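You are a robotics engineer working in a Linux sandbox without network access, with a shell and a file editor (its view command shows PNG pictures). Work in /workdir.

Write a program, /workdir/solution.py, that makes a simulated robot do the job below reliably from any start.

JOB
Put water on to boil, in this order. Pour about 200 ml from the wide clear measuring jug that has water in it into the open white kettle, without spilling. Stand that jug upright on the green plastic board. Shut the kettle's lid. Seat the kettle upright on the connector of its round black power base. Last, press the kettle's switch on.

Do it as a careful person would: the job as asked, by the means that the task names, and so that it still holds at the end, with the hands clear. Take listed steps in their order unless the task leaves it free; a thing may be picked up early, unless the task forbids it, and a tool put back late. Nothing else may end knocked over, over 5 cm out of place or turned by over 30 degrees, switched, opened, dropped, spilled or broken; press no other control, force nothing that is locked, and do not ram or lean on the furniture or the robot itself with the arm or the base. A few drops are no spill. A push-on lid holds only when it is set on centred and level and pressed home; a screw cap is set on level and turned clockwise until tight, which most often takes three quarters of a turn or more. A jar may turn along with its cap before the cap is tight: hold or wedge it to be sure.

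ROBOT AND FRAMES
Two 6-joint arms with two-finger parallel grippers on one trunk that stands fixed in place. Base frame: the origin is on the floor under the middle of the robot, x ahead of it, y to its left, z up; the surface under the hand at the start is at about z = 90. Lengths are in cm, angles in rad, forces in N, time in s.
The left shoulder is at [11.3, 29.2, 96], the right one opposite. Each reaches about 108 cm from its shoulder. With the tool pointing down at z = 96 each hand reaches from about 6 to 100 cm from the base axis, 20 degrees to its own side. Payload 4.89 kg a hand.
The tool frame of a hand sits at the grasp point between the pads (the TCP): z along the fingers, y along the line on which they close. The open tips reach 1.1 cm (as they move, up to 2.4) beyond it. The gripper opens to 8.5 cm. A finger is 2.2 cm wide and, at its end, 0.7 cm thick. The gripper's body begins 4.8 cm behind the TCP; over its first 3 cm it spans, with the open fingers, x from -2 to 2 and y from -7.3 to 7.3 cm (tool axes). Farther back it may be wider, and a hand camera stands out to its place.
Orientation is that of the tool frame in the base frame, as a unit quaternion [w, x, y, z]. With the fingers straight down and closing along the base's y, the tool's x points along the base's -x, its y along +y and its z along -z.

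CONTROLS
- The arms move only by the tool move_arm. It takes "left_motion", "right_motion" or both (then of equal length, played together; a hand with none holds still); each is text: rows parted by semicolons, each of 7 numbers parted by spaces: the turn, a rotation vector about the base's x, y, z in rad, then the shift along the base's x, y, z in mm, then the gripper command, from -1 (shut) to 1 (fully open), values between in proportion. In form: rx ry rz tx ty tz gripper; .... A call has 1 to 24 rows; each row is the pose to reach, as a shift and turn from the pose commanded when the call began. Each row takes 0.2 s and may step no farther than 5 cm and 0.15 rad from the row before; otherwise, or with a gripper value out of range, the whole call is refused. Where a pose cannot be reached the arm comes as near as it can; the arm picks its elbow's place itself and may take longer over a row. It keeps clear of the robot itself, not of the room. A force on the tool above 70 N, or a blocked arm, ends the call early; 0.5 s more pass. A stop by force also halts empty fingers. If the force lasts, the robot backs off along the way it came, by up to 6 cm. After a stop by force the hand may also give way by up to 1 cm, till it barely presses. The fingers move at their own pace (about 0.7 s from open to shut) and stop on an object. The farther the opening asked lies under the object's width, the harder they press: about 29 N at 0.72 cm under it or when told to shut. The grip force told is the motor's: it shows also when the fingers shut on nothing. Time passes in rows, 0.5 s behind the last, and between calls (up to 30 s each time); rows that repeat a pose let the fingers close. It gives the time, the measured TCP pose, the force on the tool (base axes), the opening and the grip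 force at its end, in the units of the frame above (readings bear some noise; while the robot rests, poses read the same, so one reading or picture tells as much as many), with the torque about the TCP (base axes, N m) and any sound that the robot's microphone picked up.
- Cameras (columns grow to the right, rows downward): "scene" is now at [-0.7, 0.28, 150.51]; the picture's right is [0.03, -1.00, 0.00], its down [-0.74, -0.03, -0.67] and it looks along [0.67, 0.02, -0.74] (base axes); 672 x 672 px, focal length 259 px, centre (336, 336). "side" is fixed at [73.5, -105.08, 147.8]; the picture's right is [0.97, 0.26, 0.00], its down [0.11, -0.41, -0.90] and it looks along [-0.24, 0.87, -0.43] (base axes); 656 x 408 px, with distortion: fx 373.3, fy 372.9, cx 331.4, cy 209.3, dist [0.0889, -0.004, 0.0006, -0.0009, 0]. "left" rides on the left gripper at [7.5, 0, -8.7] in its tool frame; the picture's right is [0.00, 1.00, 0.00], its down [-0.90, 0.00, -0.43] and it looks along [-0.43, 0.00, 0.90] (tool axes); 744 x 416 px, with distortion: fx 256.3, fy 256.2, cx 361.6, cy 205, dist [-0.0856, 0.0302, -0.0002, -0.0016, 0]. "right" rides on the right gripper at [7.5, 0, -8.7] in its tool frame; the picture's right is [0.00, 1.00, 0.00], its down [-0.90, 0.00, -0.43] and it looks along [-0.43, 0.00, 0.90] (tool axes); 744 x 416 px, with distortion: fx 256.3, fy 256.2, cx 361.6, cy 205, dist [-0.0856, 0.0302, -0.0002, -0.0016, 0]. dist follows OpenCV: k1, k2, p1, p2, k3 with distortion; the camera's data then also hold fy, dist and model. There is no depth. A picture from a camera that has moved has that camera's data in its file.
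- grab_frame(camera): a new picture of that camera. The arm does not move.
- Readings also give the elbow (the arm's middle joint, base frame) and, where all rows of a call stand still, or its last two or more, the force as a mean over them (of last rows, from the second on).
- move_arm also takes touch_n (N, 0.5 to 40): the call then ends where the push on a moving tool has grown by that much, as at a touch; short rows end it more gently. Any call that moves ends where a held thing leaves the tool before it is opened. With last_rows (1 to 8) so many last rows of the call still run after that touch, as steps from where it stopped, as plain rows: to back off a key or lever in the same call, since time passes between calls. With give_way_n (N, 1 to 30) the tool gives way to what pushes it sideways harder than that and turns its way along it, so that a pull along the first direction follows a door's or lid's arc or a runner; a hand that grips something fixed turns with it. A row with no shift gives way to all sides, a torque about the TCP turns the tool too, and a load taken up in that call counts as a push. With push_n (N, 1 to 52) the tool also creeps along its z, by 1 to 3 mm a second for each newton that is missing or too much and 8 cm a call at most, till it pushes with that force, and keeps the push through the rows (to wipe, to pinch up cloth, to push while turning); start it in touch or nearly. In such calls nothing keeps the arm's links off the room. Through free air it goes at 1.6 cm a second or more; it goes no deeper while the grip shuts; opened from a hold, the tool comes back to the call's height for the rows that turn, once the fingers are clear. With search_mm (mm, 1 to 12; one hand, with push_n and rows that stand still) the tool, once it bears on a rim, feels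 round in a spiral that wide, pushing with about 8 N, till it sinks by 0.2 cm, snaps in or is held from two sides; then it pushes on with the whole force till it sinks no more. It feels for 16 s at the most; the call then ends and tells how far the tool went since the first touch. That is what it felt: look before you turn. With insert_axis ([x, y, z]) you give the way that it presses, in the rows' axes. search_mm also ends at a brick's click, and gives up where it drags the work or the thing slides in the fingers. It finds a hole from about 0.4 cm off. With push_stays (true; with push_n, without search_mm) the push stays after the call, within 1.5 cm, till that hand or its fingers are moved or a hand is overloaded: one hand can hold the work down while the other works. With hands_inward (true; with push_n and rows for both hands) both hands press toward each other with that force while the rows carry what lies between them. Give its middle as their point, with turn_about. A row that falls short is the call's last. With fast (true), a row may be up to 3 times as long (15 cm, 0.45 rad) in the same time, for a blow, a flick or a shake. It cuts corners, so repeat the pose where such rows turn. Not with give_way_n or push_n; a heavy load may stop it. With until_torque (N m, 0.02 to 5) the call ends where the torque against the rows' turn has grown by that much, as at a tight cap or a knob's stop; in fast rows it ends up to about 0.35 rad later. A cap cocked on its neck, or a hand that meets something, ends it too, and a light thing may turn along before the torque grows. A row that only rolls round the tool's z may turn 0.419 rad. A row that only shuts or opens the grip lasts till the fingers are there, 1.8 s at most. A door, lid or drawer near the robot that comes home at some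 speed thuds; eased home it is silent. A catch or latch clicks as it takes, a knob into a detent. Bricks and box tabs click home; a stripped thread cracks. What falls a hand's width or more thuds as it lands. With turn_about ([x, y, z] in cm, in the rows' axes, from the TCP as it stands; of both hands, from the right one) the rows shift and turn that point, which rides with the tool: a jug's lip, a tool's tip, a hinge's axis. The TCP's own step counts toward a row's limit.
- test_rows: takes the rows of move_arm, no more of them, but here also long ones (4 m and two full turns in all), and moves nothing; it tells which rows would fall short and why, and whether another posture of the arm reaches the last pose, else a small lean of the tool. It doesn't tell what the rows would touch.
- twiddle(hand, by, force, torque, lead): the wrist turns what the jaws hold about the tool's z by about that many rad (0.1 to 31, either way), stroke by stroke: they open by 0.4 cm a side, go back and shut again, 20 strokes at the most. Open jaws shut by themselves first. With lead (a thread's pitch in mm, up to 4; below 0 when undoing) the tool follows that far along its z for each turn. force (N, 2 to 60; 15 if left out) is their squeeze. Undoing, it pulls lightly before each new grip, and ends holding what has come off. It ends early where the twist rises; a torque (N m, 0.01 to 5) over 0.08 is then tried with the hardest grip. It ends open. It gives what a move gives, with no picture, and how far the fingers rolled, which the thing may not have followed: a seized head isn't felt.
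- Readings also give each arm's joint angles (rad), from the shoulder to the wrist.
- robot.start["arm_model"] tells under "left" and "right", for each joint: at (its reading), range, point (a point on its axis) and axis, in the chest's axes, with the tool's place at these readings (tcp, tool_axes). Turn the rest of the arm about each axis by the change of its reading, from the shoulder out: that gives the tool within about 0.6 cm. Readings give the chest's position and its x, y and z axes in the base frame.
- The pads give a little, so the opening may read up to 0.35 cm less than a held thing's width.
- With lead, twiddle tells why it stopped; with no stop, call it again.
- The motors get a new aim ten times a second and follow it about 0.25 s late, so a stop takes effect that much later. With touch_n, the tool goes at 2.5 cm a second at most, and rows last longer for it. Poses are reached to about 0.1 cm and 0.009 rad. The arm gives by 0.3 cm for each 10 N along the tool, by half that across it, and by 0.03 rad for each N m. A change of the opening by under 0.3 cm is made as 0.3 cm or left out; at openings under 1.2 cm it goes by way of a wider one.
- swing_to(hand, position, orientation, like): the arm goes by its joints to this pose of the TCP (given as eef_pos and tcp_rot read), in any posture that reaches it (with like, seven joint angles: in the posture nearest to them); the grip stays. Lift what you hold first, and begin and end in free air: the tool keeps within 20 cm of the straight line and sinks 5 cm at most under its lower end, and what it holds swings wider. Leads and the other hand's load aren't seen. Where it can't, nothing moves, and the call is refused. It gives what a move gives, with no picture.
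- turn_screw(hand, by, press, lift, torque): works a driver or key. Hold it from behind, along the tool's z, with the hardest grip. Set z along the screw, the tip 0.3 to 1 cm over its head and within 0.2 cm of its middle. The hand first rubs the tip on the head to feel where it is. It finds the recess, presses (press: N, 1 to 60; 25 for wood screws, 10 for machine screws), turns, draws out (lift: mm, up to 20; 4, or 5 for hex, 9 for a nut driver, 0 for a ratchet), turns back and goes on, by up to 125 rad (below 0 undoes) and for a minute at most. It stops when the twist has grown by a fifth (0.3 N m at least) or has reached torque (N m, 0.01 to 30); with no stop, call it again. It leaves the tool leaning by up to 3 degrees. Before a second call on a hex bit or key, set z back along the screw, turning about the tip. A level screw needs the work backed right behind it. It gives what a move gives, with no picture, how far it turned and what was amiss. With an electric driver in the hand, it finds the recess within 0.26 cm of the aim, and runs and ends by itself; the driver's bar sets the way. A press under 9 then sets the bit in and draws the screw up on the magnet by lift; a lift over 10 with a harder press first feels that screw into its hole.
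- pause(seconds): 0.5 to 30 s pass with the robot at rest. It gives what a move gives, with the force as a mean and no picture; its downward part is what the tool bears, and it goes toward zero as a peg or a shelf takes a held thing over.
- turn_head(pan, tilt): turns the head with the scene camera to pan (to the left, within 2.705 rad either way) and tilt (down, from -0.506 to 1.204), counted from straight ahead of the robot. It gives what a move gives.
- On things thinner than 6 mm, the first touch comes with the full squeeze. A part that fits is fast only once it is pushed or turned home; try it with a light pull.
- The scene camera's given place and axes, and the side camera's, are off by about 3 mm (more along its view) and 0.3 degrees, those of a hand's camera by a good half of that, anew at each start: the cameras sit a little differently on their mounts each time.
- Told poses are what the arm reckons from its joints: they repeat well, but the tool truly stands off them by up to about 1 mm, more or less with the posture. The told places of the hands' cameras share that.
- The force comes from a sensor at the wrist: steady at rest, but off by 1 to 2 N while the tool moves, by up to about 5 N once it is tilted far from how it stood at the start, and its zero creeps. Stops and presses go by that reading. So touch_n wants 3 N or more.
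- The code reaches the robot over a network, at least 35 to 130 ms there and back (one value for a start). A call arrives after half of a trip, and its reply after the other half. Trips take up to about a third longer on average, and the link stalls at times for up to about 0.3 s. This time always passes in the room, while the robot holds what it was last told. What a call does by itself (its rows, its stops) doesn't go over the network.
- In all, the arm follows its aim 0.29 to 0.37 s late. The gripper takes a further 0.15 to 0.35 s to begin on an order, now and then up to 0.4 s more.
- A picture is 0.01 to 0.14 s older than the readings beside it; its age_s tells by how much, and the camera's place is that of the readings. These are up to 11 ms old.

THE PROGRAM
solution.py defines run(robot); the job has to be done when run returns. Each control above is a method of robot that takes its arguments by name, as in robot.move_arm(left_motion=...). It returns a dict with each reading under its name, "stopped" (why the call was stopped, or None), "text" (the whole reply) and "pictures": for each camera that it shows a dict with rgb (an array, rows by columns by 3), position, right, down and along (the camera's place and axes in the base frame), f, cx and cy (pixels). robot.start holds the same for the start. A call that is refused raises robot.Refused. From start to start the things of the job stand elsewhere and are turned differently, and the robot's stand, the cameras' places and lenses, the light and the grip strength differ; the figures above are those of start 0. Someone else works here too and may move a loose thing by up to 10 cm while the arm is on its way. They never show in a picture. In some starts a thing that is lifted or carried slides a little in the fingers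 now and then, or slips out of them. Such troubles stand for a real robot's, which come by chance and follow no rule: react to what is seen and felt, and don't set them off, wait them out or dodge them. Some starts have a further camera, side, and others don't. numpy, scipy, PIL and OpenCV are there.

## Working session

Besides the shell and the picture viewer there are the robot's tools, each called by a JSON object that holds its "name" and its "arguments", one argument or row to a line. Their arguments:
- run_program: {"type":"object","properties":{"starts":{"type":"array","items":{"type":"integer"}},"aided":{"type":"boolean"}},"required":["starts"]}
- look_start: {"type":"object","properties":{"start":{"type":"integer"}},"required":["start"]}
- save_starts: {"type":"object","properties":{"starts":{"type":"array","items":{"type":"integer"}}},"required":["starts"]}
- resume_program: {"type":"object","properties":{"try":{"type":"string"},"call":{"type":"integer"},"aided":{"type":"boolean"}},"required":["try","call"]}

Start 0 reads:
time: 0.0
left_eef_pos: [38.34, 40.86, 130.6]
left_tcp_rot: [0.0, 0.0, 1.0, 0.0]
left_contact_force: [0.0, 0.0, 0.0]
left_torque: [0.0, 0.0, 0.0]
left_gripper_width: 8.51
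left_grasp_force: 0.0
left_joint angles: [-0.391, -0.356, 0.0, 1.422, 1.065, 1.571, -0.391]
left_elbow: [-7.39, 35.7, 135.79]
right_eef_pos: [38.79, -1.32, 133.69]
right_tcp_rot: [0.0, 0.0, 1.0, 0.0]
right_contact_force: [0.0, 0.0, 0.0]
right_torque: [0.0, 0.0, 0.0]
right_gripper_width: 8.51
right_grasp_force: 0.0
right_joint angles: [0.634, 0.159, 0.0, 0.878, 1.037, 1.571, 0.634]
right_elbow: [11.0, -37.4, 138.0]
chest position: [-0.02, 0.0, 95.99]
chest axes: [[1.0, 0.0, 0.0], [0.0, 1.0, 0.0], [0.0, 0.0, 1.0]]
head pan, tilt: [0.035, 0.834]
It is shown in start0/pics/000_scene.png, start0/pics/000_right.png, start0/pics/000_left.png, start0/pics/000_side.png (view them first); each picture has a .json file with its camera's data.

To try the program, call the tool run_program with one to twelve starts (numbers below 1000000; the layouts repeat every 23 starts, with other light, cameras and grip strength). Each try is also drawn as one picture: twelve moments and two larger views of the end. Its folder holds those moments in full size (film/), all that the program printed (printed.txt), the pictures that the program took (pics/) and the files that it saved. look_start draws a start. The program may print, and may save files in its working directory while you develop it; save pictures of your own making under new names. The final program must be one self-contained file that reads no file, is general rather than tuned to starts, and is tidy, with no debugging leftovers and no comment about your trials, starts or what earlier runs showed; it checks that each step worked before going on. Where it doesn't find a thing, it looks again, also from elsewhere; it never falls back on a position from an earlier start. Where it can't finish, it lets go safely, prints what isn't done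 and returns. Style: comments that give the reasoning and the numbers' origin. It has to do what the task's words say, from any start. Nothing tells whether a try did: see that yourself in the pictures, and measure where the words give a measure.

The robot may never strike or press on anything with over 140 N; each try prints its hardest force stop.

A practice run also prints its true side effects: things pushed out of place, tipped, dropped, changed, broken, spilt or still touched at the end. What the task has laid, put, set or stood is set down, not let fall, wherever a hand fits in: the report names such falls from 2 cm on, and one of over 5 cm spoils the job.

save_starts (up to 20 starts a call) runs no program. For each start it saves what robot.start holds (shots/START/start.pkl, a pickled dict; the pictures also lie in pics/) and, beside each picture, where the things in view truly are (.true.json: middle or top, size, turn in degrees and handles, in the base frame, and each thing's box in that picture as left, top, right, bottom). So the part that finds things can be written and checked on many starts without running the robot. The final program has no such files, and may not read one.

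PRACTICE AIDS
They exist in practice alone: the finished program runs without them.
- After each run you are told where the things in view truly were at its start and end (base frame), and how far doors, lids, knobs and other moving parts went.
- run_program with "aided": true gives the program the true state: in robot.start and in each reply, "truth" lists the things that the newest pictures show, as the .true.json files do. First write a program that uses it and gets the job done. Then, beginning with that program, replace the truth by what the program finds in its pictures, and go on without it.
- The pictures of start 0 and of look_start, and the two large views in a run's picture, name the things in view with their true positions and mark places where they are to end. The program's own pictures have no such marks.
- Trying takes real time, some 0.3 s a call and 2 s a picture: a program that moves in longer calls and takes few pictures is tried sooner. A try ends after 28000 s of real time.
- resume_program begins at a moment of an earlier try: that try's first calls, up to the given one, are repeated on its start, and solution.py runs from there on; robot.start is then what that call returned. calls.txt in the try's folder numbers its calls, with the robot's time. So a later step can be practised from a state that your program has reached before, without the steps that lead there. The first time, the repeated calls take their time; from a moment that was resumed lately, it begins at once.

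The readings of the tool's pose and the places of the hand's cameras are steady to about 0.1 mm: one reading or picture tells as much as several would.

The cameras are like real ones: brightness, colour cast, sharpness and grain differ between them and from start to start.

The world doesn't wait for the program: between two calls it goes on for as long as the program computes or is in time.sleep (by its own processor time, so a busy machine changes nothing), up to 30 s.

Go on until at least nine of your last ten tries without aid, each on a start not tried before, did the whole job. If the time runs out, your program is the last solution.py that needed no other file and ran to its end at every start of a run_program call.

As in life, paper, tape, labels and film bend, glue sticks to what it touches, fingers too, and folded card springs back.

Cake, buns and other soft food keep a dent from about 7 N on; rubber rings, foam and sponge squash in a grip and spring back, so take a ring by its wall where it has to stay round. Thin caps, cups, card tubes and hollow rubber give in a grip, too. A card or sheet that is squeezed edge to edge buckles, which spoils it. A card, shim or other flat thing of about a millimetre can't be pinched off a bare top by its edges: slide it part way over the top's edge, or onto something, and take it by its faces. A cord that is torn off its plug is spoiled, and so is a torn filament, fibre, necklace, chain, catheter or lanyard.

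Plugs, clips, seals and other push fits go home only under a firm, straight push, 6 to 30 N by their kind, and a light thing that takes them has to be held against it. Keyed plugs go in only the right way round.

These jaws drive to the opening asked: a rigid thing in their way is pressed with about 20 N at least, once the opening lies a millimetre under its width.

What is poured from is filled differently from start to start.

```bash
cd /workdir; ls -laR . | head -60; nproc; free -g; python3 -c "import sys, numpy, scipy, cv2, PIL; print(sys.version, numpy.__version__, scipy.__version__, cv2.__version__)"; cat start0/pics/*.json
```

```text
.:
total 16
drwxr-xr-x  4 agent agent 4096 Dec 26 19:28 .
drwxr-xr-x 22 root  root  4096 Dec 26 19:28 ..
drwxr-xr-x  2 agent agent 4096 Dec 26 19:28 pics
drwxr-xr-x  3 agent agent 4096 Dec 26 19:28 start0

./pics:
total 8
drwxr-xr-x 2 agent agent 4096 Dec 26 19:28 .
drwxr-xr-x 4 agent agent 4096 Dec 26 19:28 ..

./start0:
total 12
drwxr-xr-x 3 agent agent 4096 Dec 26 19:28 .
drwxr-xr-x 4 agent agent 4096 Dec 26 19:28 ..
drwxr-xr-x 2 agent agent 4096 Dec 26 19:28 pics

./start0/pics:
total 2000
drwxr-xr-x 2 agent agent   4096 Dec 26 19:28 .
drwxr-xr-x 3 agent agent   4096 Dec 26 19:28 ..
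-rw-r--r-- 1 agent agent    273 Jan  1  1970 000_left.json
-rw-r--r-- 1 agent agent 475829 Jan  1  1970 000_left.png
-rw-r--r-- 1 agent agent    271 Jan  1  1970 000_right.json
-rw-r--r-- 1 agent agent 512275 Jan  1  1970 000_right.png
-rw-r--r-- 1 agent agent    193 Jan  1  1970 000_scene.json
-rw-r--r-- 1 agent agent 592048 Jan  1  1970 000_scene.png
-rw-r--r-- 1 agent agent    273 Jan  1  1970 000_side.json
-rw-r--r-- 1 agent agent 431405 Jan  1  1970 000_side.png
2
               total        used        free      shared  buff/cache   available
Mem:               3           0           3           0           0           3
Swap:              0           0           0
3.13.15 (main, Aug  5 2026, 12:25:43) [GCC 15.3.0] 2.3.5 1.16.1 4.12.0
{"position": [30.82, 40.73, 139.42], "right": [0.0007, 1.0, 0.0021], "down": [0.9029, -0.0015, 0.4297], "along": [0.4297, 0.0016, -0.9029], "f": 256.3, "cx": 361.6, "cy": 205.0, "fy": 256.2, "dist": [-0.0856, 0.0302, -0.0002, -0.0016, 0], "model": "radial", "age_s": 0.024}{"position": [31.28, -1.36, 142.48], "right": [0.0012, 1.0, 0.0014], "down": [0.903, -0.0017, 0.4296], "along": [0.4296, 0.0007, -0.903], "f": 256.3, "cx": 361.6, "cy": 205.0, "fy": 256.2, "dist": [-0.0856, 0.0302, -0.0002, -0.0016, 0], "model": "radial", "age_s": 0.039}{"position": [-0.7, 0.28, 150.51], "right": [0.0343, -0.9994, 0.0], "down": [-0.7402, -0.0254, -0.6719], "along": [0.6715, 0.0231, -0.7407], "f": 258.7, "cx": 336.0, "cy": 336.0, "age_s": 0.03}{"position": [73.5, -105.08, 147.8], "right": [0.9651, 0.2619, 0.0], "down": [0.1118, -0.4121, -0.9042], "along": [-0.2368, 0.8727, -0.4271], "f": 373.3, "cx": 331.4, "cy": 209.3, "fy": 372.9, "dist": [0.0889, -0.004, 0.0006, -0.0009, 0], "model": "radial", "age_s": 0.031}
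```

View /workdir/start0/pics/000_scene.png

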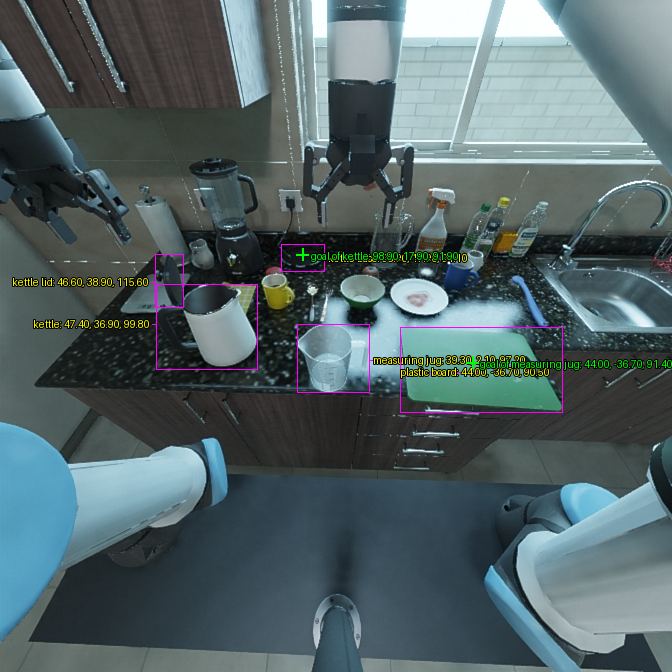

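View /workdir/start0/pics/000_right.png

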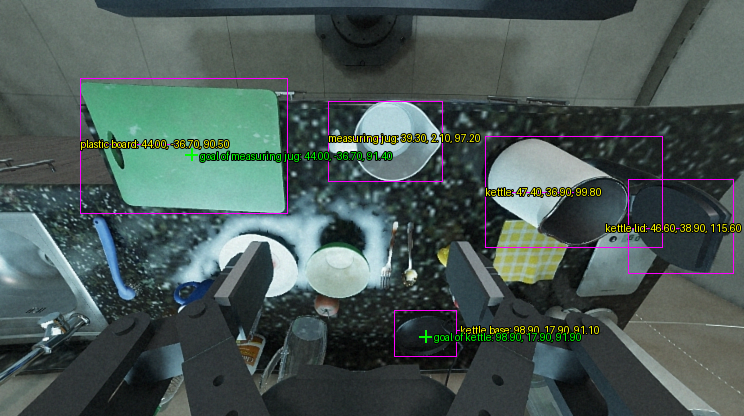

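View /workdir/start0/pics/000_left.png

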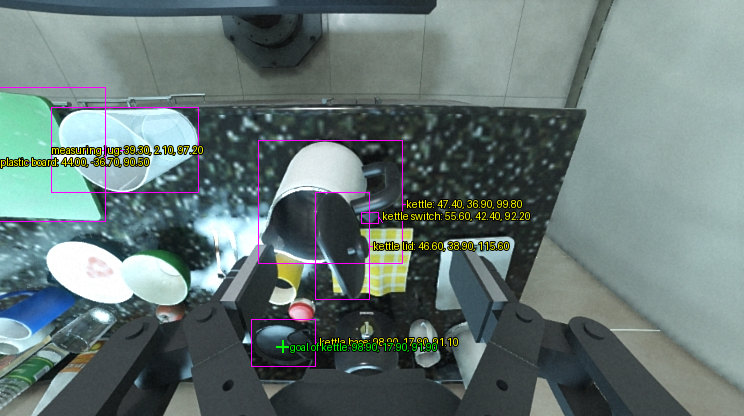

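View /workdir/start0/pics/000_side.png

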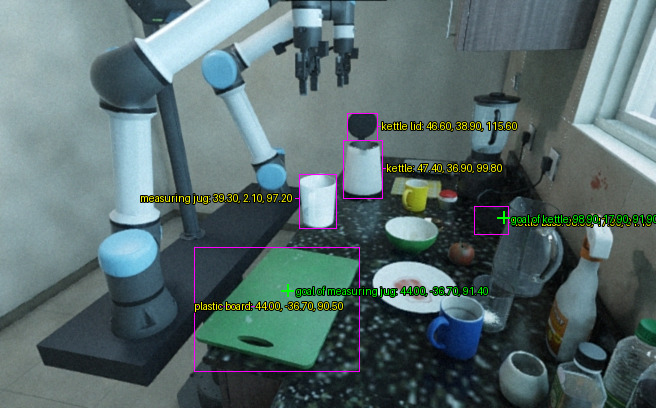

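{"name": "save_starts", "arguments": {
  "starts": [0,1,2,3,4,5,6,7,8,9,10,11,12,13,14,15,16,17,18,19]
}}

```text
shots/0: start.pkl, pics/000_scene.true.json, pics/000_right.true.json, pics/000_left.true.json, pics/000_side.true.json
shots/1: start.pkl, pics/000_scene.true.json, pics/000_right.true.json, pics/000_left.true.json, pics/000_side.true.json
shots/2: start.pkl, pics/000_scene.true.json, pics/000_right.true.json, pics/000_left.true.json, pics/000_side.true.json
shots/3: start.pkl, pics/000_scene.true.json, pics/000_right.true.json, pics/000_left.true.json, pics/000_side.true.json
shots/4: start.pkl, pics/000_scene.true.json, pics/000_right.true.json, pics/000_left.true.json, pics/000_side.true.json
start 5: the simulator could not run this start; take another
shots/6: start.pkl, pics/000_scene.true.json, pics/000_right.true.json, pics/000_left.true.json, pics/000_side.true.json
start 7: the simulator could not run this start; take another
start 8: the simulator could not run this start; take another
shots/9: start.pkl, pics/000_scene.true.json, pics/000_right.true.json, pics/000_left.true.json, pics/000_side.true.json
shots/10: start.pkl, pics/000_scene.true.json, pics/000_right.true.json, pics/000_left.true.json, pics/000_side.true.json
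shots/11: start.pkl, pics/000_scene.true.json, pics/000_right.true.json, pics/000_left.true.json, pics/000_side.true.json
start 12: the simulator could not run this start; take another
shots/13: start.pkl, pics/000_scene.true.json, pics/000_right.true.json, pics/000_left.true.json, pics/000_side.true.json
shots/14: start.pkl, pics/000_scene.true.json, pics/000_right.true.json, pics/000_left.true.json, pics/000_side.true.json
shots/15: start.pkl, pics/000_scene.true.json, pics/000_right.true.json, pics/000_left.true.json, pics/000_side.true.json
shots/16: start.pkl, pics/000_scene.true.json, pics/000_right.true.json, pics/000_left.true.json, pics/000_side.true.json
shots/17: start.pkl, pics/000_scene.true.json, pics/000_right.true.json, pics/000_left.true.json, pics/000_side.true.json
shots/18: start.pkl, pics/000_scene.true.json, pics/000_right.true.json, pics/000_left.true.json, pics/000_side.true.json
shots/19: start.pkl, pics/000_scene.true.json, pics/000_right.true.json, pics/000_left.true.json, pics/000_side.true.json
```

{"name": "save_starts", "arguments": {
  "starts": [20,21,22,23,24,25,26,27,28,29,30,31,32,33,34,35,36,37,38,39]
}}

```text
shots/20: start.pkl, pics/000_scene.true.json, pics/000_right.true.json, pics/000_left.true.json, pics/000_side.true.json
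shots/21: start.pkl, pics/000_scene.true.json, pics/000_right.true.json, pics/000_left.true.json, pics/000_side.true.json
shots/22: start.pkl, pics/000_scene.true.json, pics/000_right.true.json, pics/000_left.true.json, pics/000_side.true.json
shots/23: start.pkl, pics/000_scene.true.json, pics/000_right.true.json, pics/000_left.true.json, pics/000_side.true.json
shots/24: start.pkl, pics/000_scene.true.json, pics/000_right.true.json, pics/000_left.true.json, pics/000_side.true.json
shots/25: start.pkl, pics/000_scene.true.json, pics/000_right.true.json, pics/000_left.true.json, pics/000_side.true.json
shots/26: start.pkl, pics/000_scene.true.json, pics/000_right.true.json, pics/000_left.true.json, pics/000_side.true.json
shots/27: start.pkl, pics/000_scene.true.json, pics/000_right.true.json, pics/000_left.true.json, pics/000_side.true.json
shots/28: start.pkl, pics/000_scene.true.json, pics/000_right.true.json, pics/000_left.true.json, pics/000_side.true.json
shots/29: start.pkl, pics/000_scene.true.json, pics/000_right.true.json, pics/000_left.true.json, pics/000_side.true.json
start 30: the simulator could not run this start; take another
start 31: the simulator could not run this start; take another
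shots/32: start.pkl, pics/000_scene.true.json, pics/000_right.true.json, pics/000_left.true.json, pics/000_side.true.json
shots/33: start.pkl, pics/000_scene.true.json, pics/000_right.true.json, pics/000_left.true.json, pics/000_side.true.json
shots/34: start.pkl, pics/000_scene.true.json, pics/000_right.true.json, pics/000_left.true.json, pics/000_side.true.json
start 35: the simulator could not run this start; take another
shots/36: start.pkl, pics/000_scene.true.json, pics/000_right.true.json, pics/000_left.true.json, pics/000_side.true.json
shots/37: start.pkl, pics/000_scene.true.json, pics/000_right.true.json, pics/000_left.true.json, pics/000_side.true.json
shots/38: start.pkl, pics/000_scene.true.json, pics/000_right.true.json, pics/000_left.true.json, pics/000_side.true.json
shots/39: start.pkl, pics/000_scene.true.json, pics/000_right.true.json, pics/000_left.true.json, pics/000_side.true.json
```

```bash
cd /workdir; ls shots/0 shots/0/pics; cat shots/0/pics/000_scene.true.json; echo; cat shots/0/pics/000_left.true.json; echo; python3 -c "
import pickle, numpy as np
d=pickle.load(open('shots/0/start.pkl','rb'))
for k,v in d.items():
    if k=='pictures':
        for c,p in v.items():
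            print(c,{a:(b if a!='rgb' else b.shape) for a,b in p.items()})
    else: print(k,repr(v))
"; pip list 2>/dev/null
```

```text
shots/0:
pics
start.pkl

shots/0/pics:
000_left.json
000_left.png
000_left.true.json
000_right.json
000_right.png
000_right.true.json
000_scene.json
000_scene.png
000_scene.true.json
000_side.json
000_side.png
000_side.true.json
{"time_s": 0.0, "things": [{"name": "measuring jug", "centre": [39.3, 2.1, 97.2], "size": [17.3, 12.0, 14.5], "yaw": -85.0, "tilt": 0, "foot_top_z": [90.0, 104.5], "handles": [[40.0, -5.9, 98.0]], "box": [297, 324, 369, 392]}, {"name": "kettle", "centre": [47.4, 36.9, 99.8], "size": [21.9, 15.6, 19.6], "yaw": 110.0, "tilt": 0, "foot_top_z": [90.0, 109.6], "handles": [[44.2, 45.7, 101.3]], "box": [156, 284, 257, 369]}, {"name": "plastic board", "centre": [44.0, -36.7, 90.5], "size": [38.0, 26.0, 1.1], "yaw": -93.0, "tilt": 0, "foot_top_z": [90.0, 91.1], "box": [400, 327, 562, 412]}, {"name": "kettle lid", "centre": [46.6, 38.9, 115.6], "handles": [[45.9, 40.9, 117.6]], "moves": "turns", "axis": [-0.94, -0.33, 0.0], "pivot": [46.3, 39.7, 109.9], "now": 81.8, "shut_open": [0.0, 82.0], "box": [155, 254, 183, 307]}, {"name": "kettle base", "centre": [98.9, 17.9, 91.1], "size": [17.9, 17.9, 2.3], "yaw": 24.0, "tilt": 0, "foot_top_z": [90.0, 92.3], "box": [281, 244, 324, 271]}, {"name": "kettle switch", "centre": [55.6, 42.4, 92.2], "handles": [[56.0, 42.7, 92.6]], "moves": "turns", "axis": [-0.76, 0.65, 0.0], "pivot": [53.1, 39.4, 92.2], "now": 0.0, "shut_open": [0.0, 14.0]}]}
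{"time_s": 0.0, "things": [{"name": "measuring jug", "centre": [39.3, 2.1, 97.2], "size": [17.3, 12.0, 14.5], "yaw": -85.0, "tilt": 0, "foot_top_z": [90.0, 104.5], "handles": [[40.0, -5.9, 98.0]], "box": [51, 107, 198, 192]}, {"name": "kettle", "centre": [47.4, 36.9, 99.8], "size": [21.9, 15.6, 19.6], "yaw": 110.0, "tilt": 0, "foot_top_z": [90.0, 109.6], "handles": [[44.2, 45.7, 101.3]], "box": [258, 140, 402, 263]}, {"name": "plastic board", "centre": [44.0, -36.7, 90.5], "size": [38.0, 26.0, 1.1], "yaw": -93.0, "tilt": 0, "foot_top_z": [90.0, 91.1], "box": [-40, 87, 105, 221]}, {"name": "kettle lid", "centre": [46.6, 38.9, 115.6], "handles": [[45.9, 40.9, 117.6]], "moves": "turns", "axis": [-0.94, -0.33, 0.0], "pivot": [46.3, 39.7, 109.9], "now": 81.8, "shut_open": [0.0, 82.0], "box": [315, 192, 369, 299]}, {"name": "kettle base", "centre": [98.9, 17.9, 91.1], "size": [17.9, 17.9, 2.3], "yaw": 24.0, "tilt": 0, "foot_top_z": [90.0, 92.3], "box": [251, 319, 315, 366]}, {"name": "kettle switch", "centre": [55.6, 42.4, 92.2], "handles": [[56.0, 42.7, 92.6]], "moves": "turns", "axis": [-0.76, 0.65, 0.0], "pivot": [53.1, 39.4, 92.2], "now": 0.0, "shut_open": [0.0, 14.0], "box": [361, 212, 378, 223]}]}
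stopped None
text 'time: 0.0\nleft_eef_pos: [38.34, 40.86, 130.6]\nleft_tcp_rot: [0.0, 0.0, 1.0, 0.0]\nleft_contact_force: [0.0, 0.0, 0.0]\nleft_torque: [0.0, 0.0, 0.0]\nleft_gripper_width: 8.51\nleft_grasp_force: 0.0\nleft_joint angles: [-0.391, -0.356, 0.0, 1.422, 1.065, 1.571, -0.391]\nleft_elbow: [-7.39, 35.7, 135.79]\nright_eef_pos: [38.79, -1.32, 133.69]\nright_tcp_rot: [0.0, 0.0, 1.0, 0.0]\nright_contact_force: [0.0, 0.0, 0.0]\nright_torque: [0.0, 0.0, 0.0]\nright_gripper_width: 8.51\nright_grasp_force: 0.0\nright_joint angles: [0.634, 0.159, 0.0, 0.878, 1.037, 1.571, 0.634]\nright_elbow: [11.0, -37.4, 138.0]\nchest position: [-0.02, 0.0, 95.99]\nchest axes: [[1.0, 0.0, 0.0], [0.0, 1.0, 0.0], [0.0, 0.0, 1.0]]\nhead pan, tilt: [0.035, 0.834]'
time 0.0
left_eef_pos [38.34, 40.86, 130.6]
left_tcp_rot [0.0, 0.0, 1.0, 0.0]
left_contact_force [0.0, 0.0, 0.0]
left_torque [0.0, 0.0, 0.0]
left_gripper_width 8.51
left_grasp_force 0.0
left_joint angles [-0.391, -0.356, 0.0, 1.422, 1.065, 1.571, -0.391]
left_elbow [-7.39, 35.7, 135.79]
right_eef_pos [38.79, -1.32, 133.69]
right_tcp_rot [0.0, 0.0, 1.0, 0.0]
right_contact_force [0.0, 0.0, 0.0]
right_torque [0.0, 0.0, 0.0]
right_gripper_width 8.51
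right_grasp_force 0.0
right_joint angles [0.634, 0.159, 0.0, 0.878, 1.037, 1.571, 0.634]
right_elbow [11.0, -37.4, 138.0]
chest position [-0.02, 0.0, 95.99]
chest axes [[1.0, 0.0, 0.0], [0.0, 1.0, 0.0], [0.0, 0.0, 1.0]]
head pan, tilt [0.035, 0.834]
scene {'position': array([ -0.7 ,   0.28, 150.51]), 'right': array([ 0.0343, -0.9994,  0.    ]), 'down': array([-0.7402, -0.0254, -0.6719]), 'along': array([ 0.6715,  0.0231, -0.7407]), 'f': 258.7, 'cx': 336.0, 'cy': 336.0, 'age_s': 0.03, 'rgb': (672, 672, 3)}
right {'position': array([ 31.28,  -1.36, 142.48]), 'right': array([0.0012, 1.    , 0.0014]), 'down': array([ 0.903 , -0.0017,  0.4296]), 'along': array([ 4.296e-01,  7.000e-04, -9.030e-01]), 'f': 256.3, 'cx': 361.6, 'cy': 205.0, 'fy': 256.2, 'dist': array([-0.0856,  0.0302, -0.0002, -0.0016,  0.    ]), 'model': 'radial', 'age_s': 0.039, 'rgb': (416, 744, 3)}
left {'position': array([ 30.82,  40.73, 139.42]), 'right': array([7.0e-04, 1.0e+00, 2.1e-03]), 'down': array([ 0.9029, -0.0015,  0.4297]), 'along': array([ 0.4297,  0.0016, -0.9029]), 'f': 256.3, 'cx': 361.6, 'cy': 205.0, 'fy': 256.2, 'dist': array([-0.0856,  0.0302, -0.0002, -0.0016,  0.    ]), 'model': 'radial', 'age_s': 0.024, 'rgb': (416, 744, 3)}
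side {'position': array([  73.5 , -105.08,  147.8 ]), 'right': array([0.9651, 0.2619, 0.    ]), 'down': array([ 0.1118, -0.4121, -0.9042]), 'along': array([-0.2368,  0.8727, -0.4271]), 'f': 373.3, 'cx': 331.4, 'cy': 209.3, 'fy': 372.9, 'dist': array([ 0.0889, -0.004 ,  0.0006, -0.0009,  0.    ]), 'model': 'radial', 'age_s': 0.031, 'rgb': (408, 656, 3)}
arm_model {'left': {'at': [-0.3913, -0.3564, 0.0, 1.42175, 1.06552, 1.57132, -0.39148], 'range': [[-2.96706, 2.96706], [-1.65806, 1.95477], [0.0, 0.0], [0.03491, 2.86234], [-1.15192, 4.76475], [-2.96706, 2.96706], [-3.05433, 3.05433]], 'point': [[6.0, 42.0, 0.0], [11.26, 29.24, 0.0], [11.26, 29.24, 0.0], [-7.44, 35.7, 39.83], [24.27, 48.78, 58.81], [29.11, 37.04, 58.81], [38.35, 40.86, 48.81]], 'axis': [[0.0, 0.0, -1.0], [-0.3814, 0.9244, 0.0], [0.0, 0.0, 0.0], [-0.3814, 0.9244, 0.0], [0.3814, -0.9244, 0.0], [0.9244, 0.3814, 0.0002], [0.0001, -0.0006, 1.0]], 'slides': [False, False, False, False, False, False, False], 'tcp': [38.35, 40.87, 34.61], 'tool_axes': [[-1.0, 0.0001, 0.0001], [0.0001, 1.0, 0.0006], [-0.0001, 0.0006, -1.0]]}, 'right': {'at': [0.63286, 0.15935, 0.0, 0.87773, 1.03655, 1.5708, 0.63338], 'range': [[-2.96706, 2.96706], [-1.65806, 1.95477], [0.0, 0.0], [0.03491, 2.86234], [-1.15192, 4.76475], [-2.96706, 2.96706], [-3.05433, 3.05433]], 'point': [[6.0, -42.0, 0.0], [-2.16, -30.87, 0.0], [-2.16, -30.87, 0.0], [11.02, -37.45, 41.96], [38.23, -17.49, 61.91], [30.72, -7.25, 61.91], [38.78, -1.34, 51.9]], 'axis': [[0.0, 0.0, 1.0], [-0.5915, 0.8063, 0.0], [0.0, 0.0, 0.0], [-0.5915, 0.8063, 0.0], [0.5915, -0.8063, 0.0], [-0.8063, -0.5915, 0.0005], [-0.0003, -0.0003, -1.0]], 'slides': [False, False, False, False, False, False, False], 'tcp': [38.78, -1.34, 37.7], 'tool_axes': [[-1.0, 0.0004, 0.0003], [0.0004, 1.0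, -0.0003], [-0.0003, -0.0003, -1.0]]}}
```

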